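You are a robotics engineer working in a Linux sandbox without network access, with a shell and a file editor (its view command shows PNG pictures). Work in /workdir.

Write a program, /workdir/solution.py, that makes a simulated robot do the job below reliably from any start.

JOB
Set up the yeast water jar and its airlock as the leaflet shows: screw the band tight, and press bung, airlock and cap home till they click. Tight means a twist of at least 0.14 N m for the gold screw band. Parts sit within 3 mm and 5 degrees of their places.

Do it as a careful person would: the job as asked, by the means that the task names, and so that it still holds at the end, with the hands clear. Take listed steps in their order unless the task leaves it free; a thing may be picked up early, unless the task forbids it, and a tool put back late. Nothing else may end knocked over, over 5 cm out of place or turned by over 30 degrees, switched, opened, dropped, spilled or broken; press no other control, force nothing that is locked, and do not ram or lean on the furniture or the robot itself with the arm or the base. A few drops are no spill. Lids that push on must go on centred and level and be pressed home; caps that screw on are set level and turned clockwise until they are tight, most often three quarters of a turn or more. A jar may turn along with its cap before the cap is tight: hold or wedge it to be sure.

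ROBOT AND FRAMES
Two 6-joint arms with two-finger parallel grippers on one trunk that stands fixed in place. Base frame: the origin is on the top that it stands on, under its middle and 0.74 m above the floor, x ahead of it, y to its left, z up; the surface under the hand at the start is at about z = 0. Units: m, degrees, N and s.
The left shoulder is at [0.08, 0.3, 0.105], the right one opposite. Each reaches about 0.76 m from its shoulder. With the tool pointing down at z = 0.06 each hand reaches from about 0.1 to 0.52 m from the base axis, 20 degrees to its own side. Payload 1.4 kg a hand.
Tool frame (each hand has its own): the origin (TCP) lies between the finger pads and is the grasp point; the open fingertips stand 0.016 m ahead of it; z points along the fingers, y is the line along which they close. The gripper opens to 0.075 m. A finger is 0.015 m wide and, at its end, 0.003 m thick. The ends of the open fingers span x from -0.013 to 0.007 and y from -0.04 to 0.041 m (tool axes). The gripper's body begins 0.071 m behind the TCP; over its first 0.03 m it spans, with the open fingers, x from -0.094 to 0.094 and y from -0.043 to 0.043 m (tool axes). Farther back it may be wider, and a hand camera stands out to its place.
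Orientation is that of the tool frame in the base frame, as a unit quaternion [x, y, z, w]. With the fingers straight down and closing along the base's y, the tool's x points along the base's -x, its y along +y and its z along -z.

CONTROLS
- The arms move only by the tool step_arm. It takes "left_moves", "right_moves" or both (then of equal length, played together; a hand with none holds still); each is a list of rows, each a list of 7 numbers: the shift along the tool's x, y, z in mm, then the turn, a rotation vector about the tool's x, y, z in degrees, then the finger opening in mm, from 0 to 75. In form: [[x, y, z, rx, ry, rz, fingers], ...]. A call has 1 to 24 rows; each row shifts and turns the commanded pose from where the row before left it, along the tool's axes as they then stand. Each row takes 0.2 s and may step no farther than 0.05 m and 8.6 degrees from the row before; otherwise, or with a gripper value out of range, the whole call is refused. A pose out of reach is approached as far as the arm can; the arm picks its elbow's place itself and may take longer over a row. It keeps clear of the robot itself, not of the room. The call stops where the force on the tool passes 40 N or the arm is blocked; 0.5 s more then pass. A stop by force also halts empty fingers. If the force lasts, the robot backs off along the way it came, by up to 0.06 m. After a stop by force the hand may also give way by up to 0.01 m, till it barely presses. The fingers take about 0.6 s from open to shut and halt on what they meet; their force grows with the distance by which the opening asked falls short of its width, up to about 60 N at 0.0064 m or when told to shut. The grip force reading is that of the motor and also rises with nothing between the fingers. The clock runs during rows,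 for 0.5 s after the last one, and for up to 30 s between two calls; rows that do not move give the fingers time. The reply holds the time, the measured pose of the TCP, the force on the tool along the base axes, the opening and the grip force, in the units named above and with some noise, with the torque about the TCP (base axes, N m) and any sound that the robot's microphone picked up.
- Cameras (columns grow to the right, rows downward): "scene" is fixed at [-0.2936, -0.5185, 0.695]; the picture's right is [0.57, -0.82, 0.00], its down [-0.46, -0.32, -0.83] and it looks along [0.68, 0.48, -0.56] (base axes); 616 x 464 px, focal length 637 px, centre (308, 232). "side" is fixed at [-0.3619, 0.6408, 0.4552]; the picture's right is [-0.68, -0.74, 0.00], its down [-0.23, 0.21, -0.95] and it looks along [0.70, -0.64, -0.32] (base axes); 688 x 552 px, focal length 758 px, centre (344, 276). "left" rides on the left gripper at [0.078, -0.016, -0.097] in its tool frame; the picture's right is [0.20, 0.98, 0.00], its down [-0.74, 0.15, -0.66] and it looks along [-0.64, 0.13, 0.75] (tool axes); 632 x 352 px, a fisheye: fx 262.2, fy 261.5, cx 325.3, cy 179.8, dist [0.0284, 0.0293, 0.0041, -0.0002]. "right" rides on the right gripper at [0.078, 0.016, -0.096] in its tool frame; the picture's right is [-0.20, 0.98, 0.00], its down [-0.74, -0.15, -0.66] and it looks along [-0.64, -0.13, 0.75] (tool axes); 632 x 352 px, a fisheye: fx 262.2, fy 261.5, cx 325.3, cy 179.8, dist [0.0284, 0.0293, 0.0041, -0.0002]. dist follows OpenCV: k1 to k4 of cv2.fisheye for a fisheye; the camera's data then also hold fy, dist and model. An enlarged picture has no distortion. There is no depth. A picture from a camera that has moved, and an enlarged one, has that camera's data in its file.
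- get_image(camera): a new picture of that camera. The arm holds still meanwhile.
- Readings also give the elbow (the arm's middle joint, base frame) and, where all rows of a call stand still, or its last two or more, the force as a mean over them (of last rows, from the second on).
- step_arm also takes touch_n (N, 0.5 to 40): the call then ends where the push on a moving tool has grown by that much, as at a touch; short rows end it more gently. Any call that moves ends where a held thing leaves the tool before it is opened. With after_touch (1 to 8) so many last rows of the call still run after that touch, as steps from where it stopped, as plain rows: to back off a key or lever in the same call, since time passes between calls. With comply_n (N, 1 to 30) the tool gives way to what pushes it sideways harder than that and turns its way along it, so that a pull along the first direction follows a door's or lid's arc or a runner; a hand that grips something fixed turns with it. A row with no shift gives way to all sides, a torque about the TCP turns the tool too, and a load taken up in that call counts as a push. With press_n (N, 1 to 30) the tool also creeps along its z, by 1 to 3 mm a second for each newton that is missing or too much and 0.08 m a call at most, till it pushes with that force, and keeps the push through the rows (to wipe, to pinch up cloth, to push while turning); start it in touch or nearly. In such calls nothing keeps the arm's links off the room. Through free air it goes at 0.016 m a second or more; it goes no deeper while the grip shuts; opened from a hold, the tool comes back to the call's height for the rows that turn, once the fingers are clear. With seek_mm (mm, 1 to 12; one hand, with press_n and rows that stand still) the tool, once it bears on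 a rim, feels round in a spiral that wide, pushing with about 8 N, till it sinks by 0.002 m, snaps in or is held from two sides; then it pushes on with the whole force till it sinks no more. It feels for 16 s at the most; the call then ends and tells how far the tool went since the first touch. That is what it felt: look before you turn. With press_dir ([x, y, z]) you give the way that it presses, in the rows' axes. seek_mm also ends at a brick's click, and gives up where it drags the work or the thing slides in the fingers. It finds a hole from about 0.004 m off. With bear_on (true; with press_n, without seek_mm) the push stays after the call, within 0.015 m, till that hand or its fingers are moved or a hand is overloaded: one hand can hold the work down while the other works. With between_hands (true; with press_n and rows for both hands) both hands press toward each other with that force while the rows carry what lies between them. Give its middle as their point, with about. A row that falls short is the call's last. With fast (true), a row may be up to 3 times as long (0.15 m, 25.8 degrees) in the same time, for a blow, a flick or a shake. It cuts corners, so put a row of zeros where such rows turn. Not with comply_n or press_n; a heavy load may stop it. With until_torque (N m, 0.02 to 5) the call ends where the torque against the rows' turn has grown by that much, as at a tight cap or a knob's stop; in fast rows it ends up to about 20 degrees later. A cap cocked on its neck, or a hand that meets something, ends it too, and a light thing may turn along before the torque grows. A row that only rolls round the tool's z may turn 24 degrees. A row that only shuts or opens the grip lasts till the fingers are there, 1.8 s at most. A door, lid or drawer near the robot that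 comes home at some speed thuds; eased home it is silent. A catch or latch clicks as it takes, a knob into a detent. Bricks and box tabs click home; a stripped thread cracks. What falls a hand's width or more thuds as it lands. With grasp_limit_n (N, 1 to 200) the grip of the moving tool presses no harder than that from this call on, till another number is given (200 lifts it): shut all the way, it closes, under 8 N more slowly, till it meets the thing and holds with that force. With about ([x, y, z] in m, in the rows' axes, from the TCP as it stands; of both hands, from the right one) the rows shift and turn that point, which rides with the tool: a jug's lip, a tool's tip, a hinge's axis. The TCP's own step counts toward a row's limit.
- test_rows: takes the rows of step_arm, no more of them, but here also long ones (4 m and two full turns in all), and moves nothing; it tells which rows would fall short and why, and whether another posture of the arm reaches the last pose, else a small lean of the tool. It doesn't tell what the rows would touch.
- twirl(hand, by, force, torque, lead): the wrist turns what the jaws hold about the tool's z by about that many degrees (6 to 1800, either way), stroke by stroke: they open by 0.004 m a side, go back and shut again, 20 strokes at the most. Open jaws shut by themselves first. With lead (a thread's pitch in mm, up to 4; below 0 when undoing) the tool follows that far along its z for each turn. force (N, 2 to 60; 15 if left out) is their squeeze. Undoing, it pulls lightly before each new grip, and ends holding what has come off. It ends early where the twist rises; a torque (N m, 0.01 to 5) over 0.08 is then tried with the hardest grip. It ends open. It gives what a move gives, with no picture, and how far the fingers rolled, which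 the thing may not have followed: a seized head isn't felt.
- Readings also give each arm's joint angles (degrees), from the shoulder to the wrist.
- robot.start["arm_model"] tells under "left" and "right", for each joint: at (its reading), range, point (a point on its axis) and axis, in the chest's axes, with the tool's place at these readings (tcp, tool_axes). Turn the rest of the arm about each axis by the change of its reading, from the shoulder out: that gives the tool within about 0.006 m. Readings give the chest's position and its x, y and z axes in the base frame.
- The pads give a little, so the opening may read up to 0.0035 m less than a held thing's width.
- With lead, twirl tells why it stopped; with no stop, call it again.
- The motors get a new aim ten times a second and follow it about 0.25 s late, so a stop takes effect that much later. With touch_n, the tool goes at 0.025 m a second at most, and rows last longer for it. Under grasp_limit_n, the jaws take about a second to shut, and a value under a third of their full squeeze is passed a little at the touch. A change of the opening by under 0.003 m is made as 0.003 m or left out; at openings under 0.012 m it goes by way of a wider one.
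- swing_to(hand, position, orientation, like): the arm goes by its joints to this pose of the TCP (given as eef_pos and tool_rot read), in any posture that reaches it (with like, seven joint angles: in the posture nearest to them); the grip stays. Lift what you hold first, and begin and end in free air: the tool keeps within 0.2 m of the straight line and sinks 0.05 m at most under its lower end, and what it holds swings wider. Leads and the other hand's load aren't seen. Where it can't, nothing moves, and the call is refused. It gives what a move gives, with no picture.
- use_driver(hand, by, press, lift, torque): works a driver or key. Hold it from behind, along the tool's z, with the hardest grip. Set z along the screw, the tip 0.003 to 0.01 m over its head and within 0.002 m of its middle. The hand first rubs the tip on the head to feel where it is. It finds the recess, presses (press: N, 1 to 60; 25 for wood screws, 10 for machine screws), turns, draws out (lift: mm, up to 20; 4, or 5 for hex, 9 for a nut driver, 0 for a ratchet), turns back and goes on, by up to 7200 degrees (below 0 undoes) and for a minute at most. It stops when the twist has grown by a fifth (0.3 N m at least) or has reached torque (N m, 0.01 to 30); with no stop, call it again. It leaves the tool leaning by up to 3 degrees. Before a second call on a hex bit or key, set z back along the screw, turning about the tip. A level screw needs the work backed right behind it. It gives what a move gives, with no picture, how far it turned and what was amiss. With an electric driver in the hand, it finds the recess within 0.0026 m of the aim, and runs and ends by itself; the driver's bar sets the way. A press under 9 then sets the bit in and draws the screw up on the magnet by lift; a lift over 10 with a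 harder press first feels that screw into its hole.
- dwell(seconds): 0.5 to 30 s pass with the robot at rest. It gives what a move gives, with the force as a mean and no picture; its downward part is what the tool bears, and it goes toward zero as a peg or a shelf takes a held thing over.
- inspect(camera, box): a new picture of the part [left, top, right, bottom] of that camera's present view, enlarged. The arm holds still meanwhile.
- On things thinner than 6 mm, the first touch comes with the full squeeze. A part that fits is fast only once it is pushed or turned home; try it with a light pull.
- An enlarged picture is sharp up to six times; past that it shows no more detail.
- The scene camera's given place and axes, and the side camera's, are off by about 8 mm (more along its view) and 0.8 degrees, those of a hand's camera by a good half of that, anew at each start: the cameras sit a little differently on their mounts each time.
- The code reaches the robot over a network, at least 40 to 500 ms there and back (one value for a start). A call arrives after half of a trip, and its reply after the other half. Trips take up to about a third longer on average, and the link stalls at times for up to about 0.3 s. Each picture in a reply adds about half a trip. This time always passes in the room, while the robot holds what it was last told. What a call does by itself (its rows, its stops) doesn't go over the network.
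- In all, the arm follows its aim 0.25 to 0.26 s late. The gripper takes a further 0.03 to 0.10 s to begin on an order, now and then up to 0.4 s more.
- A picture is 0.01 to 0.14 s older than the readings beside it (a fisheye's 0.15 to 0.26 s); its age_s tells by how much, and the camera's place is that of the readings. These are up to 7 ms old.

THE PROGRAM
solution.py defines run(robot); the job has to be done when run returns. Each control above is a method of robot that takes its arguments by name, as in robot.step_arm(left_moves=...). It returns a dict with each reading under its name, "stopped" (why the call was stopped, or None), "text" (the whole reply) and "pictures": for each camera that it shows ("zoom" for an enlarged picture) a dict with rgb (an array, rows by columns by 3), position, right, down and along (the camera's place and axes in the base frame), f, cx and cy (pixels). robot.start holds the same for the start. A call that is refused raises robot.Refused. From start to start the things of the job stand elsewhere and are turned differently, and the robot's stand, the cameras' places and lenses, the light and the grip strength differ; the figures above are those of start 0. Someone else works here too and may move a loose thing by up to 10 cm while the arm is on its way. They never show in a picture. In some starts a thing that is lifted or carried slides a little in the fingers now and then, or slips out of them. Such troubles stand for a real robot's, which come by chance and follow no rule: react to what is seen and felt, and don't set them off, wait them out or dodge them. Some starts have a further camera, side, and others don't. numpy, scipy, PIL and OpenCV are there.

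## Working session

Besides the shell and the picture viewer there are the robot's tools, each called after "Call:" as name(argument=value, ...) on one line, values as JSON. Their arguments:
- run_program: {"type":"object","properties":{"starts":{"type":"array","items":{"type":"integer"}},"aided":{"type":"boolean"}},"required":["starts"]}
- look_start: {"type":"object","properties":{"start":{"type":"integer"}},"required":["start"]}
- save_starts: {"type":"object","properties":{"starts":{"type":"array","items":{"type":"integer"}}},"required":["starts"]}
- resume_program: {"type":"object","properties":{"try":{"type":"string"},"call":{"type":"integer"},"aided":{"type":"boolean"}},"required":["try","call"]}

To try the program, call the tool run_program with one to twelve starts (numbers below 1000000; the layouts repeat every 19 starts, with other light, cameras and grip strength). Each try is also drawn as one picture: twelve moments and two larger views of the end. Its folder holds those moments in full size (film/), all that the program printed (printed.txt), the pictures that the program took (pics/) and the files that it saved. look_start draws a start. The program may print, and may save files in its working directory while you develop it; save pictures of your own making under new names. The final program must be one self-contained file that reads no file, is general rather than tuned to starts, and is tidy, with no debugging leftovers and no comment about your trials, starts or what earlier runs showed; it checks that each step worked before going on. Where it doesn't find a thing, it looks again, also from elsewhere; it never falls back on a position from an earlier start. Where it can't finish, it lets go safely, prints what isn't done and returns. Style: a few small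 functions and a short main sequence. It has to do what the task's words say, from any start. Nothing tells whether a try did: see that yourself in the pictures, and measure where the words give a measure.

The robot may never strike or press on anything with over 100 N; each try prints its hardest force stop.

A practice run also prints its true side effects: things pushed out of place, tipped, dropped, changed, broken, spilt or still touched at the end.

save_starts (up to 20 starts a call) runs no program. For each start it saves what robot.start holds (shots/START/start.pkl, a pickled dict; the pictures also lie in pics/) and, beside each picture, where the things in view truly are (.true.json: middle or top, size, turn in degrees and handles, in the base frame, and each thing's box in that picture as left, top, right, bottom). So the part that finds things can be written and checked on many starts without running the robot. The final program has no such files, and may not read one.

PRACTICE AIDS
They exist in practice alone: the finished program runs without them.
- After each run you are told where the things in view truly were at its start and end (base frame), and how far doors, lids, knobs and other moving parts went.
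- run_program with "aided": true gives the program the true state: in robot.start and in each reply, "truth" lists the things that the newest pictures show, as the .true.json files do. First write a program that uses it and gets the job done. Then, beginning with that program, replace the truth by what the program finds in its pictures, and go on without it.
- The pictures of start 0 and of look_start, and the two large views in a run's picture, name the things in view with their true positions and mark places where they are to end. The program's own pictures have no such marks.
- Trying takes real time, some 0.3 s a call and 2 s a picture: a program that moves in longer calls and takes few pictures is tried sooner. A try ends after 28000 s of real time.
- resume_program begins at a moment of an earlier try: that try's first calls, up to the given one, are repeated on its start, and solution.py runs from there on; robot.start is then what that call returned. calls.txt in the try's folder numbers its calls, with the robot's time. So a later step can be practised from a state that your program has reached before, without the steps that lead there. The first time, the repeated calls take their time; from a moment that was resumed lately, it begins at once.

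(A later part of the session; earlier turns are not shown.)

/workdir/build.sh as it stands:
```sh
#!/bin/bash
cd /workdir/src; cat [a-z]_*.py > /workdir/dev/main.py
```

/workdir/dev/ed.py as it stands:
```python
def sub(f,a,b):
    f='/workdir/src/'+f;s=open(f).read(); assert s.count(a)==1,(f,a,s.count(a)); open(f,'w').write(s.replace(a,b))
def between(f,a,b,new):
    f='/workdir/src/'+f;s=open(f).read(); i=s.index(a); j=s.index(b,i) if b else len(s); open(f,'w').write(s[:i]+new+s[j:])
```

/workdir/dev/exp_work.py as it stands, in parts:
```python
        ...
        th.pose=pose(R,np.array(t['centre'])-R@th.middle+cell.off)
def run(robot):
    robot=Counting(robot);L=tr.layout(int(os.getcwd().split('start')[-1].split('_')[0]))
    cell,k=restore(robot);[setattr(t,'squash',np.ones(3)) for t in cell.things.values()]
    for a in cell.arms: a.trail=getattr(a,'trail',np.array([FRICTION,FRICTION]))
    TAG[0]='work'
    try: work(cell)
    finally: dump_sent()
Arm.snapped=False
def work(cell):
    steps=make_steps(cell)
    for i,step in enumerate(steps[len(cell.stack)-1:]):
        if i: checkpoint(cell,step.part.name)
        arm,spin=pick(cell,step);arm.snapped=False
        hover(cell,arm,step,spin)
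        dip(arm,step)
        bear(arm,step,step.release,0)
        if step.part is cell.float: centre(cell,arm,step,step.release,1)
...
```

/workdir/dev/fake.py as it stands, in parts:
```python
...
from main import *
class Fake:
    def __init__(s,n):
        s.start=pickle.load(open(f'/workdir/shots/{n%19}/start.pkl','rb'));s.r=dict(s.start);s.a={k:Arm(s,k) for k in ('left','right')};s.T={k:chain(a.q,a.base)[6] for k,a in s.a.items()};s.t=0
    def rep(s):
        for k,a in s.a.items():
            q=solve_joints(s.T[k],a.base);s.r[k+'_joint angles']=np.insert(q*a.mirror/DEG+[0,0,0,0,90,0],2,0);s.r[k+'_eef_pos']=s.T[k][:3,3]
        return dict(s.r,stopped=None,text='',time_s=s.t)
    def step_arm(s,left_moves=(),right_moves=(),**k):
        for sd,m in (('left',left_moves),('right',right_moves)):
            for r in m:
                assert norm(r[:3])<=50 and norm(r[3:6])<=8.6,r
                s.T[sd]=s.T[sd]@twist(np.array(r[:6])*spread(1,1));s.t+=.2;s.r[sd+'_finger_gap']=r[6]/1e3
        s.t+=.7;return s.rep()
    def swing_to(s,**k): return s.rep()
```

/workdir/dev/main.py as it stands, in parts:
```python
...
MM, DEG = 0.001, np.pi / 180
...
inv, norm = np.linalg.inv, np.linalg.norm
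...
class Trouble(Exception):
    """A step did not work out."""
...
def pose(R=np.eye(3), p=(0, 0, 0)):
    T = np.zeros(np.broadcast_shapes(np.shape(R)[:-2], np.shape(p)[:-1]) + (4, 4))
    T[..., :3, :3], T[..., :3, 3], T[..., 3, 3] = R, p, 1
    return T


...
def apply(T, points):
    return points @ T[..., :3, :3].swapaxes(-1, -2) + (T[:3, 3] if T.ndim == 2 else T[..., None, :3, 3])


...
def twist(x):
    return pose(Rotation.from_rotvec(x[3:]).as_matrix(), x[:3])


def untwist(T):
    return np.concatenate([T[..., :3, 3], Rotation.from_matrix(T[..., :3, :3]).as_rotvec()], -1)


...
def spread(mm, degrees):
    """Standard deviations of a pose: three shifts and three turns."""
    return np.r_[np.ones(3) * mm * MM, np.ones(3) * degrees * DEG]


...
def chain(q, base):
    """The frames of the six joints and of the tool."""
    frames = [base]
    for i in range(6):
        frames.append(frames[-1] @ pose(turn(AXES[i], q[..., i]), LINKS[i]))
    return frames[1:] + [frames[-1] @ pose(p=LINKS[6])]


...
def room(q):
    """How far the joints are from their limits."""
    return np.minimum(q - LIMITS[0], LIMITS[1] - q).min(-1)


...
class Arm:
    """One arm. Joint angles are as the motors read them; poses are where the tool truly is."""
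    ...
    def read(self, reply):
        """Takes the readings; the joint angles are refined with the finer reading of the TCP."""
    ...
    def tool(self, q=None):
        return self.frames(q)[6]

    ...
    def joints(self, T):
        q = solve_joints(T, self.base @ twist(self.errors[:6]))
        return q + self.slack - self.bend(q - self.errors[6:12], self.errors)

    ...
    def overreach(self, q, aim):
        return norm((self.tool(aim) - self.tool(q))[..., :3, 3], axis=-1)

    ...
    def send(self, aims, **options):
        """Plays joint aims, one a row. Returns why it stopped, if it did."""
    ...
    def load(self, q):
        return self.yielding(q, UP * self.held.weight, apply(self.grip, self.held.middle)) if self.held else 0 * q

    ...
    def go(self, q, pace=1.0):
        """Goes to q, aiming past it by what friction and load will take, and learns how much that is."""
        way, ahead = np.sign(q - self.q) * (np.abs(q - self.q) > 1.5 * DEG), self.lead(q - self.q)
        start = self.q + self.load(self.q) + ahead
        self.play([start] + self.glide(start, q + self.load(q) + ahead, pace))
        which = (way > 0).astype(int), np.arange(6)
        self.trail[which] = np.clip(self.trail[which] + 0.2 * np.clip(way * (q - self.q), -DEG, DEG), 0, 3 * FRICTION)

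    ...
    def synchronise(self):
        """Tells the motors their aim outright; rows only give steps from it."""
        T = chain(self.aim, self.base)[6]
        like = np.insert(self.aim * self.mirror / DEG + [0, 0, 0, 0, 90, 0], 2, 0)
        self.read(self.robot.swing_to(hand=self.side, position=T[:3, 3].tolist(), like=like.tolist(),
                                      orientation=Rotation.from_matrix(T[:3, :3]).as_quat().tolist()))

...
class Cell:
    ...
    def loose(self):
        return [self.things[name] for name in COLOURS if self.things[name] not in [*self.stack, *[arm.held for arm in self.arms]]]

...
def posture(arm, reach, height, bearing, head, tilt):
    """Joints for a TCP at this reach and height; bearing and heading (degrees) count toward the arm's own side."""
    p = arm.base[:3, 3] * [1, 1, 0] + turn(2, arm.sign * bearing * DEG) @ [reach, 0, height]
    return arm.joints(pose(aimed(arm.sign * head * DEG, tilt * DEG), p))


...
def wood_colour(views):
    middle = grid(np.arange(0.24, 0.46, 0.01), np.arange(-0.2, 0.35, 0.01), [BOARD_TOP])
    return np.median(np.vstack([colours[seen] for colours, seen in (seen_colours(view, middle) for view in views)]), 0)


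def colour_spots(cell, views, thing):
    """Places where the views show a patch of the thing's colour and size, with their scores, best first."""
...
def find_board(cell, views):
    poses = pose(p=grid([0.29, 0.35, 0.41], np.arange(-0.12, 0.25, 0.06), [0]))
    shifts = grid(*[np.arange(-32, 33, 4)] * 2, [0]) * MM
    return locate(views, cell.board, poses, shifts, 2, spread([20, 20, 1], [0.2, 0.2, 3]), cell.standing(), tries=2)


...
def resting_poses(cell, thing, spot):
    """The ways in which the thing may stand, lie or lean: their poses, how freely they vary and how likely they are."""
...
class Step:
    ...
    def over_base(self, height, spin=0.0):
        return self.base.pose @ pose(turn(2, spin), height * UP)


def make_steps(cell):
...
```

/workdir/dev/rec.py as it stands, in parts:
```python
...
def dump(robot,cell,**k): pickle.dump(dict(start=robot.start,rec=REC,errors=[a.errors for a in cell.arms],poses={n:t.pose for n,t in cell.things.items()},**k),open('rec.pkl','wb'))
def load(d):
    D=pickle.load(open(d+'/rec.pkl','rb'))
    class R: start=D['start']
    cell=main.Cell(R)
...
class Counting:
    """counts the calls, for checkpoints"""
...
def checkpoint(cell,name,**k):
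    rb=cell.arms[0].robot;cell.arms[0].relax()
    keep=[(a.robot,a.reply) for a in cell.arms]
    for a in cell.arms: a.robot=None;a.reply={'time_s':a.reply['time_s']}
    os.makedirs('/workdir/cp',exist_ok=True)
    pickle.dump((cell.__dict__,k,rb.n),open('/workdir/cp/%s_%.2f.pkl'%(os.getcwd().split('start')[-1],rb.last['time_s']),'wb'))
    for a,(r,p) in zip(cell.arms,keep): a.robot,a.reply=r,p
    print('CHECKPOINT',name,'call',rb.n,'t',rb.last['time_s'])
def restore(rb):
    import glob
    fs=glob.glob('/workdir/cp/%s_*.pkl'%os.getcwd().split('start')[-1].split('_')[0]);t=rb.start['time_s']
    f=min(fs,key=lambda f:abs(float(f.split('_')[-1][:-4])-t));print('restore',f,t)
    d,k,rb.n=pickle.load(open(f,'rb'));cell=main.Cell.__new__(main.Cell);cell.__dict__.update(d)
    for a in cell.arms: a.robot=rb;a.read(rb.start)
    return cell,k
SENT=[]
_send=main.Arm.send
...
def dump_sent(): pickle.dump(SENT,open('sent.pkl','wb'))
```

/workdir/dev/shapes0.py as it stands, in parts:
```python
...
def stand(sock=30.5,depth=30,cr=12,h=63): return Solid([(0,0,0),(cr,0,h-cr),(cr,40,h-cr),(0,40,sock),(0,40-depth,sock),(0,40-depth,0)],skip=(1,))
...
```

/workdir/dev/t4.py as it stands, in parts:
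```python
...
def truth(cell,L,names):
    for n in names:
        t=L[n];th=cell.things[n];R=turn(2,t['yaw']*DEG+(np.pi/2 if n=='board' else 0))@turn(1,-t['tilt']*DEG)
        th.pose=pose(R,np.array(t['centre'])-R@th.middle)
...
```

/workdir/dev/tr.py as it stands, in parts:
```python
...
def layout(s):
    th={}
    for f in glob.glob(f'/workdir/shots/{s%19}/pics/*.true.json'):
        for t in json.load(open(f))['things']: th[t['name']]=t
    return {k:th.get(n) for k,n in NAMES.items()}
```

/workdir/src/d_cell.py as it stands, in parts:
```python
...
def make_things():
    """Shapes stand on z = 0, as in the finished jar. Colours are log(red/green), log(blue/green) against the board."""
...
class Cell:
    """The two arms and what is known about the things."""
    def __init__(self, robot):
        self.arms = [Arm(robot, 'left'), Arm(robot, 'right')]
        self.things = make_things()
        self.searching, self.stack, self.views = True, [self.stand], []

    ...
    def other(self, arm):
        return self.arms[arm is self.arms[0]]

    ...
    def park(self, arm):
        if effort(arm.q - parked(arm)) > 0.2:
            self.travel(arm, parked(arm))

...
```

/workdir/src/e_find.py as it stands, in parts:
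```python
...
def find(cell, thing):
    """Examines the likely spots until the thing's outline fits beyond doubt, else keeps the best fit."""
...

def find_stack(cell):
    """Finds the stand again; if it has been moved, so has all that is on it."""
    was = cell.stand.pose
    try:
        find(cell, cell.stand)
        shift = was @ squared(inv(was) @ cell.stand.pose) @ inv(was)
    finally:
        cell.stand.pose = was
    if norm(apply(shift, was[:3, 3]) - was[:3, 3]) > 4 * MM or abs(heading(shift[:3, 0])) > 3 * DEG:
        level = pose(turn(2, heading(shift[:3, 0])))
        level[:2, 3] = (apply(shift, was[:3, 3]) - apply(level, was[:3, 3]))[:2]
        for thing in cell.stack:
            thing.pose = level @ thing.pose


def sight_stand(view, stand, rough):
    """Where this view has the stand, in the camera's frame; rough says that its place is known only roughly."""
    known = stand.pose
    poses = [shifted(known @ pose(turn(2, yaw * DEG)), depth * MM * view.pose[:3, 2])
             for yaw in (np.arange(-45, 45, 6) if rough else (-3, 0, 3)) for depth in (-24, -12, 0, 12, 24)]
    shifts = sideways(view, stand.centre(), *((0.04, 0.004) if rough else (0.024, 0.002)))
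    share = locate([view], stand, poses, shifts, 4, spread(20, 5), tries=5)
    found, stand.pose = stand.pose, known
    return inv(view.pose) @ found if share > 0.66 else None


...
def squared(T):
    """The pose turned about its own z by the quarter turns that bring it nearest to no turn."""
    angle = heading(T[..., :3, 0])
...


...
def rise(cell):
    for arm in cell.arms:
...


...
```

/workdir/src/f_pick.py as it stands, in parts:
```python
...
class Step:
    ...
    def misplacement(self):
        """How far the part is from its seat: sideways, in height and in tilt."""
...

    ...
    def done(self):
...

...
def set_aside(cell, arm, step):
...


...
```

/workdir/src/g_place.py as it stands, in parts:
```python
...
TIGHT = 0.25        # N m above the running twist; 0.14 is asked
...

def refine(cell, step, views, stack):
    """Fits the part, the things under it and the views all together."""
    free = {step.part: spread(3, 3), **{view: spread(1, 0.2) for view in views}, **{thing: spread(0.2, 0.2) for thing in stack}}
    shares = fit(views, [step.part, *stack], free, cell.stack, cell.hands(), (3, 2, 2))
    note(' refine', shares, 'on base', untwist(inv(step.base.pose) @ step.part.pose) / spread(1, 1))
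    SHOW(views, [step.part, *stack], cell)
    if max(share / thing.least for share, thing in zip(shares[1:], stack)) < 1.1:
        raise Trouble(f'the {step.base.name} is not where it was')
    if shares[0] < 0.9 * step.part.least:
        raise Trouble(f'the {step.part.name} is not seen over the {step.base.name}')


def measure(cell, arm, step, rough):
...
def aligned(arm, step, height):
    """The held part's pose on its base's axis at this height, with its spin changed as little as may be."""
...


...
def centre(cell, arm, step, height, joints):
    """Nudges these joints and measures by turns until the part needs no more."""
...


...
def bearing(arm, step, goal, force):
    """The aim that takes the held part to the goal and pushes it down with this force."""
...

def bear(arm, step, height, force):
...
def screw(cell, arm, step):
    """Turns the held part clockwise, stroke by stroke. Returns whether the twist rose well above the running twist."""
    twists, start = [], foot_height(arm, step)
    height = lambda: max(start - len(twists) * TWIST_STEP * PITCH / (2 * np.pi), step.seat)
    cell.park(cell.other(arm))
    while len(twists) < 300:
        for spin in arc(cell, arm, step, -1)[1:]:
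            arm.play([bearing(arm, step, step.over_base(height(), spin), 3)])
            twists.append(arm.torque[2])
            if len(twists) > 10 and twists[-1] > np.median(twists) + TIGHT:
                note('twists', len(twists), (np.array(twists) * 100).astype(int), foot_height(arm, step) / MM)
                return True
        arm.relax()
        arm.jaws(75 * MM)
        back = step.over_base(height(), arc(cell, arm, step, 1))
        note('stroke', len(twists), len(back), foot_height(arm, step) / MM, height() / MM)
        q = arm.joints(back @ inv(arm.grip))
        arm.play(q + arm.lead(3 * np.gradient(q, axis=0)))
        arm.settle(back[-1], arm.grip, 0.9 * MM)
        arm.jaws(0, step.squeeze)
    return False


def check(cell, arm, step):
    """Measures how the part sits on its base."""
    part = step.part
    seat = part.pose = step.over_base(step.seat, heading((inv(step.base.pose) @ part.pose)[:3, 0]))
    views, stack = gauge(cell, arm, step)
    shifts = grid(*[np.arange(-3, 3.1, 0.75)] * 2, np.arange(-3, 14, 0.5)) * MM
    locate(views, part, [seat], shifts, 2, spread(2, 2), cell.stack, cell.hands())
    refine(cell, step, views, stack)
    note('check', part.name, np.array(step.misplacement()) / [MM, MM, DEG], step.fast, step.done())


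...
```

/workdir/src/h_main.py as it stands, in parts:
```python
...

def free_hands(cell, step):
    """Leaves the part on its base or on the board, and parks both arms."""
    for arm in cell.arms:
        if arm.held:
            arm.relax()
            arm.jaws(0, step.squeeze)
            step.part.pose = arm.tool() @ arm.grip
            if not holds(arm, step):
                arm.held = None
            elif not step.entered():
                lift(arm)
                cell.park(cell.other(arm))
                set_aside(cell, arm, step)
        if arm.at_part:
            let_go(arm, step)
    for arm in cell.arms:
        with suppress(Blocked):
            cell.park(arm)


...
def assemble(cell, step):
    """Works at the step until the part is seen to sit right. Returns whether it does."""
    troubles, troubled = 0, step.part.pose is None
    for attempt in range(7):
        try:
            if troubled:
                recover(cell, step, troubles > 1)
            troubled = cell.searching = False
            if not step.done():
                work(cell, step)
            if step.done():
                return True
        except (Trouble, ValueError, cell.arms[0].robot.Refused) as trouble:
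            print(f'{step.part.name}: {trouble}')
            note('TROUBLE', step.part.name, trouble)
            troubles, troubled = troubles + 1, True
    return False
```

```bash
cd /workdir/dev; python3 - <<'E'
from ed import *
between('e_find.py',"def find_stack","def sight_stand",'''def find_stack(cell):
    """Finds the stand again; if it has been moved, so has all that is on it."""
    was = cell.stand.pose
    try:
        find(cell, cell.stand)
        moved = untwist(squared(inv(was) @ cell.stand.pose)) * [1, 1, 0, 0, 0, 1]
    finally:
        cell.stand.pose = was
    note('stand moved', moved / spread(1, 1))
    if (np.abs(moved) > spread(4, 3)).any():
        for thing in cell.stack:
            thing.pose = was @ twist(moved) @ inv(was) @ thing.pose


''')
f='g_place.py'
sub(f,"if len(twists) > 10 and twists[-1] > np.median(twists) + TIGHT:","if twists[-1] > np.clip(np.median(twists), 0.05, 0.2) + TIGHT:")
sub(f,"""        raise Trouble(f'the {step.part.name} is not seen over the {step.base.name}')
""","""        raise Trouble(f'the {step.part.name} is not seen over the {step.base.name}')
    return shares[0]
""")
sub(f,"""    refine(cell, step, views, stack)
    note('check', part.name, np.array(step.misplacement()) / [MM, MM, DEG], step.fast, step.done())
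""","""    share = refine(cell, step, views, stack)
    note('check', part.name, np.array(step.misplacement()) / [MM, MM, DEG], step.fast, step.done())
    return share
""")
sub(f,'"""Measures how the part sits on its base."""','"""Measures how the part sits on its base. Returns the share of its outline that is seen."""')
f='h_main.py'
sub(f,"""        check(cell, arm, step)
        return True
""","""        if check(cell, arm, step) > 1.25 * step.part.least:
            return True
""")
sub(f,"""                set_aside(cell, arm, step)
""","""                set_aside(cell, arm, step)
                step.brought = False
""")
sub(f,"""    free_hands(cell, step)
    for arm in cell.arms:
        arm.synchronise()
    if step.brought or thorough:
""","""    at_stack = step.brought
    free_hands(cell, step)
    for arm in cell.arms:
        arm.synchronise()
    if at_stack or thorough:
""")
sub(f,"except (Trouble, ValueError, cell.arms[0].robot.Refused) as trouble:","except cell.troubles as trouble:")
open('/workdir/src/h_main.py','a').write('''

def run(robot):
    cell = Cell(robot)
    steps = make_steps(cell)
    try:
        rise(cell)
        survey(cell)
        while steps and assemble(cell, steps[0]):
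            cell.stack.append(steps.pop(0).part)
    except cell.troubles as trouble:
        print(trouble)
    with suppress(*cell.troubles):
        free_hands(cell, steps[0] if steps else None)
    print('Not done: ' + ', '.join(step.part.name for step in steps) if steps else 'Done.')
''')
sub('d_cell.py',"""        self.things = make_things()
""","""        self.things, self.troubles = make_things(), (Trouble, ValueError, robot.Refused)
""")
E
cd /workdir; cat > solution.py <<'E'
import sys;sys.path.insert(0,'/workdir/dev')
import importlib,time,shutil,os,traceback
import main
from main import *
from rec import *
import rec
LOG=open('log.txt','w')
def note(*a):
    print(*[np.round(x, 2) if isinstance(x, (float, np.ndarray)) else x for x in a],file=LOG,flush=True)
    if a[0]=='TROUBLE': print(''.join(traceback.format_tb(a[2].__traceback__)[-4:]),file=LOG,flush=True)
main.note=rec.print=note
_assemble=main.assemble
def assemble(cell,step):
    checkpoint(cell,step.part.name)
    return _assemble(cell,step)
main.assemble=assemble
def run(robot):
    robot=Counting(robot);t=time.process_time();shutil.copy('/workdir/dev/main.py','main_used.py')
    if robot.start['time_s']>1:
        cell,k=restore(robot)
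        main.Cell=lambda r:cell;main.rise=main.survey=lambda c:0
        _ms=main.make_steps;main.make_steps=lambda c:_ms(c)[len(c.stack)-1:]
    else:
        _survey=main.survey
        def survey(cell): _survey(cell);dump(robot,cell)
        main.survey=survey
    try: main.run(robot)
    finally: dump_sent();note('cpu',round(time.process_time()-t),'t',robot.last['time_s'])
E
python3 - <<'E'
s=open('/workdir/dev/rec.py').read()
s=s.replace("""    pickle.dump((cell.__dict__,k,rb.n)""","""    d=dict(cell.__dict__,views=[],troubles=None)
    pickle.dump((d,k,rb.n)""")
s=s.replace("""    for a in cell.arms: a.robot=rb;a.read(rb.start)
""","""    for a in cell.arms: a.robot=rb;a.read(rb.start)
    cell.troubles=(main.Trouble,ValueError,rb.Refused)
""")
open('/workdir/dev/rec.py','w').write(s)
s=open('/workdir/dev/fake.py').read()
s=s.replace("class Fake:\n","class Fake:\n    class Refused(Exception): pass\n")
open('/workdir/dev/fake.py','w').write(s)
E
cat > dev/t5.py <<'E'
from t4 import *
main.locate=lambda *a,**k:1
main.measure=main.centre=main.dip=lambda *a,**k:1
def check(cell,arm,step): step.part.pose=step.over_base(step.seat);return 1
main.check=check
def press(arm,step):
    o=arm.overreach(arm.q,bearing(arm,step,aligned(arm,step,step.seat),21));print('ov%d'%(o*1e3),end='|');return o<.105
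main.press=press
main.sideways=lambda *a:0
Arm.look=lambda *a:None
Arm.settle=lambda s,goal,frame,*a,**k:s.go(s.joints(goal@inv(frame)))
_j=Arm.jaws
W=[0]
def jaws(s,o,f=0): _j(s,o or W[0],f)
Arm.jaws=jaws
main.FRICTION*=0
def note(*a):
    if a[0]=='plan' and (a[1] in('airlock','cap') or a[2]>8): print(a[1][:3],'%.0f'%a[2],*([a[3][0]+'%d'%round(a[5]),'o%d h%d a%d'%(a[4],a[6],a[7])*(a[1]=='airlock')] if len(a)>3 else []),end='|')
main.note=note
def screw(cell,arm,step): cell.park(cell.other(arm));return True
main.screw=screw
main.find=main.find_stack=lambda *a:0
for n in map(int,sys.argv[1:]) if sys.argv[1:] else range(19):
    cell=Cell(Fake(n));L=tr.layout(n);rise(cell);t=time.time();truth(cell,L,L);print(n,end=': ');cell.troubles=(Trouble,)
    for step in make_steps(cell):
        W[0]=step.width;step.part.weight=0
        if not assemble(cell,step): print('FAIL',step.part.name)
        step.part.pose=step.over_base(step.seat);cell.stack.append(step.part)
    free_hands(cell,None)
    print(round(time.time()-t),int(cell.arms[0].robot.t),flush=True)
E
./build.sh; cd dev; (OMP_NUM_THREADS=1 python3 t5.py 0 1 2 3 4 5 6 7 8 9 > /tmp/a.txt 2>&1 & OMP_NUM_THREADS=1 python3 t5.py 10 11 12 13 14 15 16 17 18 > /tmp/b.txt 2>&1; wait); cat /tmp/a.txt /tmp/b.txt
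```

```text
0: ov72|air 7 l70 o54 h52 a0|ov142|air 3 l40 o54 h67 a0|ov104|cap 4 l40 |ov104|12 334
1: ov69|air 12 l-55 o44 h65 a-2|ov104|cap 4 l35 |ov87|18 317
2: ov95|air 7 r70 o54 h52 a0|ov160|air 3 l40 o54 h67 a0|ov114|air 3 l40 o54 h67 a0|ov114|air 3 l40 o54 h67 a0|ov114|air 3 l40 o54 h67 a0|ov114|air 3 l40 o54 h67 a0|ov114|air 3 l40 o54 h67 a0|ov114|FAIL airlock
cap 5 l40 |ov114|cap 4 l40 |ov114|cap 4 l40 |ov114|cap 4 l40 |ov114|cap 4 l40 |ov114|cap 4 l40 |ov114|cap 4 l40 |ov114|FAIL cap
18 572
3: ov70|air 7 r-55 o54 h52 a0|ov110|air 3 l40 o54 h67 a0|ov103|cap 4 r35 |ov92|22 351
4: ov74|air 7 r75 o54 h52 a0|ov144|air 3 l40 o54 h67 a0|ov106|air 3 l40 o54 h67 a0|ov107|air 3 l40 o54 h67 a0|ov107|air 3 l40 o54 h67 a0|ov107|air 3 l40 o54 h67 a0|ov107|air 3 l40 o54 h67 a0|ov107|FAIL airlock
cap 4 r40 |ov107|cap 4 l40 |ov106|cap 4 l40 |ov106|cap 4 l40 |ov106|cap 4 l40 |ov106|cap 4 l40 |ov106|cap 4 l40 |ov106|FAIL cap
19 560
5: ov73|air 14 r90 o44 h38 a-2|air 7 r75 o54 h52 a0|air 10 r90 o44 h38 a-2|air 7 r75 o54 h52 a0|ov158|air 3 l40 o54 h67 a0|ov106|air 3 l40 o54 h67 a0|ov106|air 3 l40 o54 h67 a0|ov106|air 3 l40 o54 h67 a0|ov106|air 3 l40 o54 h67 a0|ov106|air 3 l40 o54 h67 a0|ov106|FAIL airlock
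cap 4 r40 |ov113|cap 4 l40 |ov105|cap 4 l40 |ov105|cap 4 l40 |ov105|cap 4 l40 |ov105|cap 4 l40 |ov105|cap 4 l40 |ov105|FAIL cap
31 581
6: ov77|air 7 l-50 o54 h52 a0|ov112|air 3 l40 o54 h67 a0|ov109|air 3 l40 o54 h67 a0|ov109|air 3 l40 o54 h67 a0|ov109|air 3 l40 o54 h67 a0|ov109|air 3 l40 o54 h67 a0|ov109|air 3 l40 o54 h67 a0|ov109|FAIL airlock
cap inf|cap 4 l40 |cap 3 r15 |cap 4 l40 |ov109|cap 4 l40 |ov108|cap 4 l40 |ov108|cap 4 l40 |ov108|cap 4 l40 |ov108|cap 4 l40 |ov108|cap 4 l40 |ov109|FAIL cap
19 603
7: ov92|air 7 r75 o54 h52 a0|ov158|air 3 l40 o54 h67 a0|ov109|air 3 l40 o54 h67 a0|ov109|air 3 l40 o54 h67 a0|ov109|air 3 l40 o54 h67 a0|ov109|air 3 l40 o54 h67 a0|ov109|air 3 l40 o54 h67 a0|ov109|FAIL airlock
cap 4 r40 |ov111|cap 4 l40 |ov108|cap 4 l40 |ov108|cap 4 l40 |ov108|cap 4 l40 |ov108|cap 4 l40 |ov108|cap 4 l40 |ov108|FAIL cap
16 554
8: ov66|air 7 l80 o54 h52 a0|ov143|air 3 l40 o54 h67 a0|ov98|cap 4 l40 |ov98|13 377
9: ov63|air 7 r80 o54 h52 a0|ov157|air 3 l40 o54 h67 a0|ov95|cap 5 l35 |ov81|19 335
10: ov92|air 8 r80 o54 h52 a0|ov168|air 3 l40 o54 h67 a0|ov111|air 3 l40 o54 h67 a0|ov111|air 3 l40 o54 h67 a0|ov111|air 3 l40 o54 h67 a0|ov111|air 3 l40 o54 h67 a0|ov111|air 3 l40 o54 h67 a0|ov111|FAIL airlock
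cap 5 l40 |ov110|cap 4 l40 |ov110|cap 4 l40 |ov110|cap 4 l40 |ov110|cap 4 l40 |ov110|cap 4 l40 |ov110|cap 4 l40 |ov110|FAIL cap
17 583
11: ov73|air 7 r-55 o54 h52 a0|ov107|air 3 r40 o54 h67 a0|ov105|air 3 r40 o54 h67 a0|ov105|air 3 r40 o54 h67 a0|ov105|air 3 r40 o54 h67 a0|ov105|air 3 r40 o54 h67 a0|ov105|air 3 r40 o54 h67 a0|ov105|FAIL airlock
cap 4 r35 |ov90|16 449
12: ov91|air 7 r-60 o54 h52 a0|ov123|air 3 l40 o54 h67 a0|ov111|air 3 l40 o54 h67 a0|ov111|air 3 l40 o54 h67 a0|ov111|air 3 l40 o54 h67 a0|ov111|air 3 l40 o54 h67 a0|ov111|air 3 l40 o54 h67 a0|ov111|FAIL airlock
cap 5 r40 |ov114|cap 4 l40 |ov110|cap 4 l40 |ov110|cap 4 l40 |ov110|cap 4 l40 |ov110|cap 4 l40 |ov110|cap 4 l40 |ov110|FAIL cap
18 558
13: ov72|air 7 l-55 o54 h52 a0|ov106|air 3 l40 o54 h67 a0|ov104|cap 4 r40 |ov110|cap 4 l40 |ov104|17 373
14: ov74|air 14 r90 o44 h38 a2|air 7 l75 o54 h52 a0|air 11 r90 o44 h38 a2|air 5 l50 o54 h52 a0|air 11 r90 o44 h38 a2|air 8 r90 o54 h52 a0|air 11 r90 o44 h38 a2|air 7 r75 o54 h52 a0|air 11 r90 o44 h38 a2|air 7 r75 o54 h52 a0|air 13 r90 o44 h38 a2|air 6 l60 o54 h52 a0|air inf|air 7 r-60 o54 h52 a0|air inf|air 7 r80 o54 h52 a0|air 12 r90 o44 h38 a2|air 10 l90 o46 h52 a0|air 7 l55 o46 h52 a0|air 11 r90 o44 h38 a2|air 7 r85 o54 h52 a0|air 11 r90 o44 h38 a2|air 7 r85 o54 h52 a0|ov140|air 3 r40 o54 h67 a0|ov106|air 3 r40 o54 h67 a0|ov106|air 3 r40 o54 h67 a0|ov106|air 3 r40 o54 h67 a0|ov106|air 3 r40 o54 h67 a0|ov106|air 3 r40 o54 h67 a0|ov106|FAIL airlock
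cap 4 r40 |ov105|cap 4 r40 |ov105|cap 4 r40 |ov105|cap 4 r40 |ov105|cap 4 r40 |ov105|cap 4 r40 |ov105|cap 4 r40 |ov105|FAIL cap
69 599
15: ov74|air 7 r-55 o54 h52 a0|ov114|air 3 l40 o54 h67 a0|ov107|air 3 l40 o54 h67 a0|ov107|air 3 l40 o54 h67 a0|ov107|air 3 l40 o54 h67 a0|ov107|air 3 l40 o54 h67 a0|ov107|air 3 l40 o54 h67 a0|ov107|FAIL airlock
cap 4 r40 |ov109|cap 4 l40 |ov106|cap 4 l40 |ov106|cap 4 l40 |ov106|cap 4 l40 |ov106|cap 4 l40 |ov106|cap 4 l40 |ov106|FAIL cap
22 563
16: ov95|air 6 r60 o54 h52 a0|ov162|air 3 l40 o54 h67 a0|ov114|air 3 l40 o54 h67 a0|ov114|air 3 l40 o54 h67 a0|ov114|air 3 l40 o54 h67 a0|ov114|air 3 l40 o54 h67 a0|ov114|air 3 l40 o54 h67 a0|ov114|FAIL airlock
cap 4 l40 |ov114|cap 5 l40 |ov114|cap 5 l40 |ov114|cap 5 l40 |ov114|cap 5 l40 |ov114|cap 5 l40 |ov114|cap 5 l40 |ov114|FAIL cap
17 573
17: ov65|air 5 l35 o54 h52 a0|ov86|cap 4 l40 |ov96|15 329
18: ov70|air 7 r80 o54 h52 a0|ov154|air 3 l40 o54 h67 a0|ov102|cap 4 l40 |ov102|19 332
```

```bash
cd /workdir; for d in runs/0{13,14,15,16,17,18,19,20,21,22,23}_start57; do echo == $d; grep -h -i -E "^bear|^plan|block|TROUBLE" $d/printed.txt $d/log.txt 2>/dev/null | cut -c1-170 | tail -22; done | tail -120; grep -l -r "was blocked" runs/*/printed.txt
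```

```text
== runs/013_start57
plan jar 1.78 left 73.6 25.0
    raise Trouble(f'the {arm.side} arm has no free way')
main.Trouble: the left arm has no free way
== runs/014_start57
plan jar 1.85 left 73.6 25.0
bear 0 12.5 [-0.94  0.58 13.15  0.02  0.3   0.06] [ 1.6 -0.8 -1.4] 57.8 {}
bear 3 12.5 [-1.39  0.61 12.5   0.08  0.33  0.01] [ 1.  -0.3  2.6] 57.8 {}
plan strainer 5.33 left 62.5 20.0
bear 0 109.5 [ -0.35   0.21 105.06  -0.26   0.93   0.  ] [ 2.  -2.3  0.7] 45.2 {}
plan disc 3.13 left 43.0 25.0
bear 0 22.8 [-0.5   0.03 23.11 -0.16  0.31  0.  ] [ 1.8 -2.1  2.8] 25.7 {}
bear 3 22.8 [-0.15  0.15 22.17 -0.13  0.07  0.  ] [ 0.9 -1.5  5.8] 25.7 {}
== runs/015_start57
plan band 4.18 left 73.0 30.0
bear 0 0.0 [-0.59  0.25 -2.35  0.4   0.53 -0.  ] [ 1.6 -2.6  1.9] 56.2 {}
bear 3 -6.35 [-1.18  0.78 -3.32 -0.3  -0.12 -0.  ] [ 0.2 -1.9  7. ] 56.2 {}
bear 5 -7.32 [-1.17  0.79 -4.18 -0.28 -0.1  -0.  ] [-2.6 -0.4  8.5] 56.0 {}
== runs/016_start57
== runs/017_start57
== runs/018_start57
plan bung 5.41 left 44.0 25.0
    raise Trouble(f'the {part.name} is not between the fingers')
main.Trouble: the bung is not between the fingers
== runs/019_start57
== runs/020_start57
plan bung 5.41 left 44.0 25.0
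bear 0 8.0 [ 0.23  0.75 16.01  0.07 -1.24  0.  ] [ 1.1 -0.9  5.7] 27.3 []
bear 3 8.0 [-0.03  0.78 12.81  0.05 -0.88  0.  ] [-0.9  1.4  7. ] 27.3 []
bear 6 8.0 [ 0.11  0.8  12.26  0.04 -0.83  0.  ] [-0.6  0.9  8.7] 26.8 []
bear 10 8.0 [-0.09  0.81 10.95  0.03 -0.56  0.  ] [-1.5  1.4 11.2] 26.8 []
bear 14 8.0 [-0.27  0.87  5.85 -0.02  0.41  0.  ] [-0.7 -1.4 14.8] 26.7 ['heard: snap']
bear 18 8.0 [-1.48  0.81  5.44 -0.03  0.67  0.  ] [-0.3 -1.  16.4] 26.7 []
bear 22 8.0 [-2.95  0.76  3.57 -0.06  1.07  0.  ] [ 1.4 -0.1 19.2] 26.7 []
bear 26 8.0 [-2.76  0.77  3.57 -0.06  1.09  0.  ] [-0.1 -0.2 21.3] 26.7 []
bear 30 8.0 [-3.62  0.78 -0.   -0.09  1.71  0.  ] [ 0.5 -1.4 24.1] 26.7 []
plan airlock 4.64 left 54.0 70.0
bear 0 4.0 [-0.    0.77  5.59 -0.29 -0.32 -0.  ] [ 1.  -0.5  1.6] 36.7 []
bear 3 4.0 [-0.44  0.66  3.96 -0.3  -0.19 -0.  ] [-0.5  1.5  3.6] 36.7 []
bear 6 4.0 [-0.61 -0.9   3.6  -0.3  -0.12 -0.  ] [-1.8  1.4  5.8] 36.1 []
bear 10 4.0 [-1.73 -0.98 -1.49 -0.34  0.96  0.  ] [-2.4  1.3  9. ] 36.1 []
    raise Trouble(f'the {self.side} arm stopped: {stop}')
main.Trouble: the left arm stopped: stopped in row 6 (left hand): the arm was blocked; the commanded pose is now the measured one
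== runs/021_start57
plan airlock 5.14 left 54.0 70.0
bear 0 4.0 [-0.19  0.93  5.48 -0.28 -0.26 -0.  ] [ 1.4 -0.6  1.5] 36.7 1.58 False
bear 3 4.0 [-0.11  0.04  4.26 -0.24 -0.27 -0.  ] [-1.8  1.7  3.6] 36.7 30.0 False
plan airlock 5.62 left 54.0 35.0
bear 3 4.0 [ 0.09  0.09  4.1  -0.47 -0.   -0.  ] [-0.6  0.4  1.7] 36.1 14.41 False
bear 6 4.0 [-0.42  0.89  3.59 -0.21  0.11  0.  ] [ 0.2 -0.8  5.7] 35.9 25.85 False
bear 9 4.0 [-1.06  0.57  2.8  -0.11  0.32  0.  ] [-0.5  1.1  7.6] 35.9 36.41 False
bear 12 4.0 [-1.53  0.62  2.13 -0.04  0.44  0.  ] [-0.7  0.3  9.9] 35.9 46.33 False
bear 15 4.0 [-2.74  0.6   1.28  0.    0.75 -0.  ] [-0.1 -1.  12.6] 35.9 55.6 False
bear 18 4.0 [-3.36  0.64  0.73  0.02  0.93 -0.  ] [-1.2 -0.2 14.6] 35.9 64.46 False
bear 21 4.0 [-3.65  0.57 -0.75  0.04  1.23 -0.  ] [-0.9  1.3 18.1] 35.9 73.91 True
plan float 4.16 left 40.0 45.0
bear 0 53.0 [ 0.61  1.56 52.08  0.15  0.07 -0.  ] [ 1.1 -0.7  0.5] 23.8 5.17 False
plan cap 5.51 left 61.0 40.0
bear 0 65.0 [ 1.71  0.26 65.95 -0.04 -0.37 -0.  ] [ 0.9 -2.3  2.2] 44.1 4.05 False
bear 3 65.0 [ 1.07  0.12 65.11  0.04 -0.21  0.  ] [-0.9 -0.5  2.7] 44.1 18.18 False
bear 6 65.0 [ 0.33  0.03 64.53  0.06 -0.02  0.  ] [0.8 0.3 4.4] 43.9 29.29 False
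bear 9 65.0 [-0.23 -0.06 63.41  0.11  0.27 -0.  ] [0.5 0.6 7.3] 43.9 40.56 False
bear 12 65.0 [-0.82  0.22 62.74  0.19  0.45 -0.  ] [ 0.1 -0.2  9.5] 43.9 50.45 False
bear 15 65.0 [-1.5   0.32 60.99  0.33  0.86 -0.  ] [-0.4 -0.6 10.5] 43.9 60.07 True
== runs/022_start57
plan airlock 5.62 left 54.0 35.0
bear 3 4.0 [-0.52  0.23  4.31 -0.56 -0.11 -0.  ] [-0.8  0.3  2.1] 36.1 12.61 False
bear 8 4.0 [-1.18  0.29  3.17 -0.29  0.16  0.  ] [-1.3 -0.2  7.5] 35.9 32.76 False
bear 14 4.0 [-3.4   0.23  1.15 -0.16  0.75  0.  ] [-1.8  1.5 12.5] 35.9 52.81 False
bear 18 4.0 [-3.98 -0.24 -0.31 -0.12  1.17  0.  ] [-1.5  0.4 14. ] 35.9 62.47 True
bear 20 4.0 [-4.55 -0.19 -1.2  -0.11  1.33  0.  ] [ 0.1  0.1 17.5] 35.9 67.77 True
bear 22 4.0 [-4.56 -0.14 -1.17 -0.09  1.33  0.  ] [-1.1  1.1 18.3] 35.9 73.64 True
bear 24 4.0 [-4.55 -0.13 -3.79 -0.06  1.82  0.  ] [-1.6  0.3 16.6] 35.9 79.36 True
bear 26 4.0 [-5.74 -0.05 -4.84 -0.04  2.09  0.  ] [ 0.7 -0.6 19.4] 35.9 84.28 True
bear 28 4.0 [-6.   -0.03 -6.16 -0.02  2.36  0.  ] [ 0.  -0.5 19.1] 35.9 89.17 True
bear 30 4.0 [-6.37  0.   -6.98 -0.    2.56  0.  ] [ 0.6  0.1 20.7] 35.9 95.77 True
bear 32 4.0 [-6.64  0.02 -7.4   0.    2.63 -0.  ] [ 0.1  0.3 23.3] 35.9 102.31 True
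bear 34 4.0 [-7.4  -0.28 -7.75  0.01  2.78 -0.  ] [ 0.2  0.3 25.8] 35.9 108.43 True
bear 36 4.0 [-7.47 -0.48 -8.03 -0.03  2.83  0.  ] [ 0.9 -0.5 28. ] 35.9 114.9 True
bear 38 4.0 [-7.88 -0.46 -8.44 -0.02  2.93  0.  ] [-0.2 -0.1 29.4] 35.9 120.91 True
== runs/023_start57
bear 4.0 4.0 [-0.55 -0.5   5.19  0.1   0.02 -0.  ] [-0.4  0.5  3.8] 37.2 26.6 False
bear 5.5 4.0 [-0.11 -0.91  4.03 -0.16 -0.21 -0.  ] [-1.3 -0.2  4.1] 37.2 33.01 False
bear 7.0 4.0 [-0.08 -0.89  3.86 -0.19 -0.22 -0.  ] [0.2 0.7 6.4] 37.2 39.33 False
bear 8.5 4.0 [ 0.09 -0.7   3.19 -0.17 -0.31 -0.  ] [-0.4  0.6  7.8] 37.2 47.08 False
bear 10.0 4.0 [ 0.14 -0.65  2.84 -0.25 -0.32 -0.  ] [0.6 0.1 8.3] 37.2 53.6 False
bear 11.5 4.0 [ 0.31 -0.83  2.41 -0.34 -0.41 -0.  ] [-1.9  0.9 10. ] 37.2 60.94 False
bear 13.0 4.0 [ 0.33 -0.79  2.   -0.5  -0.38 -0.  ] [-0.6 -0.8 11.7] 37.2 68.28 False
bear 14.5 4.0 [ 0.47 -1.02  1.68 -0.6  -0.46 -0.  ] [-0.8 -0.7 12.7] 37.2 75.47 False
bear 16.0 4.0 [ 0.51 -1.01  1.27 -0.72 -0.45 -0.  ] [ 1.6  0.  15.7] 37.2 83.12 False
bear 17.5 4.0 [ 0.57 -1.41 -0.02 -1.2  -0.38 -0.  ] [ 0.2  1.8 17.2] 37.2 89.54 True
plan float 4.16 left 40.0 45.0
bear 0 53.0 [ 0.44  2.46 52.58  0.12  0.33 -0.  ] [ 1.4 -1.2  2.8] 23.7 3.33 False
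plan cap 3.99 left 61.0 40.0
bear 0 65.0 [ 1.37  0.56 72.07 -0.37 -1.07 -0.  ] [ 0.1 -0.8  5.1] 44.1 3.85 False
bear 2 65.0 [-0.6   1.5  65.   -0.11 -0.09 -0.  ] [0.9 0.1 4.1] 44.1 16.02 False
bear 4.0 65.0 [-0.36  1.4  64.95 -0.11 -0.03 -0.  ] [-2.   0.9  0.6] 43.9 18.63 False
bear 5.5 65.0 [-0.59  1.17 64.52 -0.04  0.1   0.  ] [-1.4  1.2  4. ] 43.9 26.77 False
bear 7.0 65.0 [-0.63  1.17 64.49 -0.04  0.12  0.  ] [0.2 0.2 4.6] 43.9 33.25 False
bear 8.5 65.0 [-0.94  0.9  64.11 -0.05  0.24  0.  ] [-0.8  0.8  5.6] 43.9 40.14 False
bear 10.0 65.0 [-1.02  0.77 63.9   0.03  0.27 -0.  ] [ 0.2 -0.3  7.9] 43.9 46.39 False
bear 11.5 65.0 [-1.49  0.76 63.24  0.02  0.45 -0.  ] [-0.1  0.6  7.4] 43.9 52.19 False
bear 13.0 65.0 [-1.68  0.71 62.1   0.    0.71 -0.  ] [ 0.   0.  11.1] 43.9 56.72 True
runs/020_start57/printed.txt
runs/026_start119/printed.txt
```

```bash
cd /workdir; ls runs/02[0-3]_start57 | grep -v show | tr '\n' ' '; python3 - <<'E'
import pickle,glob,sys,numpy as np
sys.path.insert(0,'dev')
from main import *
np.set_printoptions(linewidth=200,suppress=True,precision=1)
for d in sorted(glob.glob('runs/02[0-6]_start57/sent.pkl'))+['runs/026_start119/sent.pkl']:
    S=pickle.load(open(d,'rb'));print(d)
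    for s in S:
        base=pose(p=[.06,.3 if s['side']=='left' else -.3,.105])
        a,b=chain(s['q0'],base)[6],chain(s['aims'][-1],base)[6]
        e=untwist(inv(a)@b)/spread(1,1)
        if s['by'][1]=='bear' and norm(e[:3])>70: print(len(s['aims']),(s['aims'][-1]-s['q0'])/DEG,'aim',s['aims'][-1]/DEG,e,round(norm(e[:3])),round(norm(e[3:])),s['stop'] and 'STOP')
E
```

```text
runs/020_start57: calls.txt film film.png pics printed.txt sent.pkl solution.py  runs/021_start57: calls.txt film film.png pics printed.txt sent.pkl solution.py  runs/022_start57: calls.txt film film.png pics printed.txt sent.pkl solution.py  runs/023_start57: calls.txt film film.png pics printed.txt sent.pkl solution.py runs/020_start57/sent.pkl
4 [-0.4  5.8  4.4  8.1 -0.7 -0.2] aim [-43.2  17.3  83.3  72.8   2.4   3. ] [65.3 -2.  34.   0.4 18.3 -0.7] 74 18 None
4 [-0.4  6.6  5.6  9.3 -0.8 -0.2] aim [-43.3  18.2  84.3  74.1   2.3   3. ] [77.8 -2.3 37.6  0.5 21.5 -0.8] 86 22 None
7 [-0.   3.3  2.3 12.8 -0.4  0.8] aim [-41.9 -20.3 131.4  15.9   4.7   2.7] [87.3 -1.9 -8.6  0.4 18.3 -0.8] 88 18 None
6 [ 0.   2.7  3.8 15.8 -0.4  0.8] aim [-41.6 -20.4 132.8  19.6   4.9   2.9] [107.2  -3.7 -18.1   0.6  22.2  -1.2] 109 22 STOP
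runs/021_start57/sent.pkl
4 [-0.3  4.8  4.3 10.3  0.4 -0.3] aim [-44.6  10.4  79.5  75.5  -0.6  -2.5] [72.  -0.7 25.2 -0.3 19.5  0.2] 76 19 None
runs/022_start57/sent.pkl
3 [-0.2  4.8  3.9 10.8  0.   0.1] aim [-44.4  10.4  79.1  76.2  -0.6  -2.3] [71.   1.6 23.3 -0.7 19.4  0.5] 75 19 None
3 [-0.2  5.3  4.4 11.9  0.1  0.1] aim [-44.3  10.9  79.5  77.4  -0.4  -2.2] [78.8  1.5 24.4 -0.7 21.6  0.4] 82 22 None
3 [-0.2  4.9  5.  13.   0.2  0. ] aim [-44.3  11.   80.   78.6  -0.3  -2.3] [84.7  1.6 21.1 -0.7 22.9  0.4] 87 23 None
3 [-0.2  5.5  5.  14.   0.2  0. ] aim [-44.3  11.5  80.3  79.7  -0.3  -2.3] [89.2  1.6 21.1 -0.7 24.4  0.4] 92 24 None
3 [-0.2  5.8  5.4 15.1  0.3  0. ] aim [-44.4  12.1  80.7  80.9  -0.2  -2.3] [95.8  1.7 20.7 -0.7 26.3  0.4] 98 26 None
3 [-0.2  6.2  5.9 16.2  0.3  0. ] aim [-44.4  12.6  81.2  82.1  -0.1  -2.3] [102.5   1.8  20.5  -0.7  28.3   0.4] 104 28 None
3 [-0.2  6.7  6.3 17.3  0.4  0. ] aim [-44.4  13.1  81.7  83.2  -0.1  -2.3] [109.2   1.9  20.2  -0.8  30.3   0.4] 111 30 None
3 [-0.1  7.2  6.8 18.4  0.5  0.1] aim [-44.4  13.6  82.2  84.4   0.   -2.2] [115.4   2.6  20.   -0.7  32.4   0.4] 117 32 None
3 [-0.1  7.7  7.2 19.6  0.5  0.2] aim [-44.3  14.1  82.7  85.6   0.1  -2.1] [122.1   3.1  19.2  -0.8  34.5   0.4] 124 34 None
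runs/023_start57/sent.pkl
3 [-0.   3.3  3.6  2.  12.4  0.6] aim [ 28.1  20.2  98.   52.3 -49.2 106.4] [-73.1  -6.1  22.    1.4 -13.3   8. ] 77 16 None
3 [-0.   3.6  4.   2.3 13.6  0.7] aim [ 28.1  20.5  98.4  52.7 -47.9 106.4] [-80.4  -8.2  23.8   1.8 -14.6   8.9] 84 17 None
3 [-0.   3.8  4.5  2.6 15.   0.8] aim [ 28.1  20.7  98.9  52.9 -46.5 106.7] [-87.5 -10.4  25.    2.  -16.2   9.7] 92 19 None
runs/026_start119/sent.pkl
3 [-0.1  2.2  3.7  9.6 -0.4 -0.7] aim [ 68.3   0.7 133.5 -30.6  51.1  -2.9] [ 69.4 -13.4 -12.7  -0.8   9.7 -12.9] 72 16 None
3 [-0.2  2.5  4.  11.3 -0.7 -0.7] aim [ 68.1   0.9 134.  -29.   50.7  -3. ] [ 78.2 -16.2 -14.5  -1.   11.2 -14.5] 81 18 None
3 [-0.5  2.5  4.7 12.2 -1.1 -0.7] aim [ 67.7   1.  134.7 -27.9  50.   -3. ] [ 85.3 -19.7 -16.3  -1.2  12.3 -15.6] 89 20 None
4 [-0.7  2.7  4.4 15.7 -1.5 -0.1] aim [ 67.4   1.1 134.8 -24.9  49.4  -2.6] [ 95.1 -23.1 -19.1  -1.4  14.7 -17.6] 100 23 None
3 [-1.   3.   5.6 15.4 -1.8 -0.2] aim [ 67.    1.2 136.1 -24.7  48.2  -2.6] [104.6 -26.3 -21.5  -1.5  15.8 -18.2] 110 24 None
4 [-1.1  3.4  6.1 16.8 -1.9 -0.4] aim [ 66.6   1.2 137.  -23.2  47.1  -2.8] [115.3 -29.9 -25.5  -1.7  17.7 -19.8] 122 27 None
4 [-1.1  3.8  5.7 18.8 -2.  -0.5] aim [ 66.2   1.1 137.5 -21.3  45.5  -2.9] [121.9 -31.4 -28.4  -1.8  19.6 -20.9] 129 29 STOP
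```

```bash
cd /workdir/dev; python3 - <<'E'
from ed import *
between('g_place.py',"def press","def arc",'''def press(arm, step):
    """Pushes harder and harder, as far as the arm can in this posture. Returns whether the part is home."""
    bear(arm, step, step.seat, 2)
    arm.jaws(0, 40)
    most = 0.135 if arm.tool()[2, 2] < -0.7 else 0.1
    for force in np.arange(3.5, 31, 1.5):
        aim = bearing(arm, step, aligned(arm, step, step.seat), force)
        if arm.snapped or room(aim) < 0 or arm.overreach(arm.q, aim) > most or arm.send([(arm.aim + aim) / 2, aim]):
            break
        note('press', force, untwist(inv(aligned(arm, step, 0)) @ arm.tool() @ arm.grip) / spread(1, 1), arm.force, arm.gap / MM, arm.overreach(arm.q, arm.aim) / MM, arm.snapped)
    return arm.snapped or force > 26


''')
E
sed -i 's/return o<.105/return o<(.135 if arm.tool()[2,2]<-.7 else .1)/' t5.py; cd ..; ./build.sh; cd dev;  (OMP_NUM_THREADS=1 python3 t5.py 2 6 > /tmp/a.txt 2>&1 & OMP_NUM_THREADS=1 python3 t5.py 10 16 > /tmp/b.txt 2>&1; wait); cat /tmp/a.txt /tmp/b.txt; python3 -m pyflakes main.py; cat > o7.py <<'E'
from o3 import *
import main
for d in sorted(glob.glob('/workdir/runs/026_*')):
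    cell,V,D=load(d);cell.views=[v for v in V if v.fisheye];T=truth(cell,tr.layout(int(d.split('start')[1])))
    for a in cell.arms: a.wood=wood_colour([v for v in cell.views if v.arm is a])
    for n,t in cell.things.items(): t.pose=T[n] if n in('stand',) else None
    find_board(cell)
    for t in cell.loose():
        S=colour_spots(cell,t);print(t.name,[int(1e3*norm((p-apply(T[t.name],t.middle))[:2])) for p in S],len(resting_poses(cell,t,S[0])),end='; ');t.pose=T[t.name]
    print([int(1e3*norm((p-cell.stand.centre())[:2])) for p in colour_spots(cell,cell.stand)])
    a=cell.arms[0];print(np.array([posture(a,*(0.15, 0.18, -10, 25, 30)+0*np.array([0.03, 0.02, 12, 15, 6]))]))
E
python3 o7.py
```

```text
2: ov95|air 7 r70 o54 h52 a0|ov160|air 3 l40 o54 h67 a0|ov114|cap 5 l40 |ov114|14 340
6: ov77|air 7 l-50 o54 h52 a0|ov112|air 3 l40 o54 h67 a0|ov109|cap inf|cap 4 l40 |cap 3 r15 |cap 4 l40 |ov109|13 366
10: ov92|air 8 r80 o54 h52 a0|ov168|air 3 l40 o54 h67 a0|ov111|cap 5 l40 |ov110|12 340
16: ov95|air 6 r60 o54 h52 a0|ov162|air 3 l40 o54 h67 a0|ov114|cap 4 l40 |ov114|10 333
python3.13: No module named pyflakes
Traceback (most recent call last):
  File "/workdir/dev/o7.py", line 4, in <module>
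    cell,V,D=load(d);cell.views=[v for v in V if v.fisheye];T=truth(cell,tr.layout(int(d.split('start')[1])))
             ~~~~^^^
  File "/workdir/dev/rec.py", line 17, in load
    cell=main.Cell(R)
  File "/workdir/dev/main.py", line 603, in __init__
    self.things, self.troubles = make_things(), (Trouble, ValueError, robot.Refused)
                                                                      ^^^^^^^^^^^^^
AttributeError: type object 'R' has no attribute 'Refused'
```

```bash
cd /workdir/dev; sed -i "s/class R: start=D\['start'\]/class R: start=D['start'];Refused=KeyError/" rec.py; python3 o7.py; cat > lint.py <<'E'
"""names that are used but never defined, and the reverse"""
import ast,sys,builtins,symtable
src=open(sys.argv[1]).read();top=symtable.symtable(src,'m','exec')
defined={s.get_name() for s in top.get_symbols() if s.is_assigned() or s.is_imported() or s.is_namespace()}
used=set()
def walk(t):
    for s in t.get_symbols():
        if s.is_referenced() and (s.is_global() or t is top):
            used.add(s.get_name())
            if s.get_name() not in defined and not hasattr(builtins,s.get_name()): print('undefined',s.get_name(),t.get_name())
    for c in t.get_children(): walk(c)
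walk(top);print('unused globals',defined-used)
for f in ast.walk(ast.parse(src)):
    if isinstance(f,ast.FunctionDef):
        loads={n.id for n in ast.walk(f) if isinstance(n,ast.Name) and isinstance(n.ctx,ast.Load)}
        st={n.id for n in ast.walk(f) if isinstance(n,ast.Name) and isinstance(n.ctx,ast.Store)}|{a.arg for a in f.args.args}
        u=st-loads-{'_','self'}
        if u: print('unused in',f.name,u)
E
python3 lint.py main.py
```

```text
rest [4] 1; band [12] 3; jar [10, 314] 1; strainer [3] 3; cap [1] 3; float [22, 20] 3; bung [2] 3; airlock [2, 313, 263] 3; disc [8, 619, 515, 307] 3; [21]
[[-0.36 -0.67  2.06  1.36 -0.32 -0.75]]
rest [10] 1; band [13] 3; jar [7] 1; strainer [7] 3; cap [1] 3; float [7, 27] 3; bung [0] 3; airlock [8, 455, 229] 3; disc [715, 9, 605, 477] 3; [22]
[[-0.39 -0.64  2.05  1.36 -0.39 -0.76]]
unused globals {'run'}
unused in bearing {'step'}
unused in enter {'attempt'}
unused in assemble {'attempt'}
```

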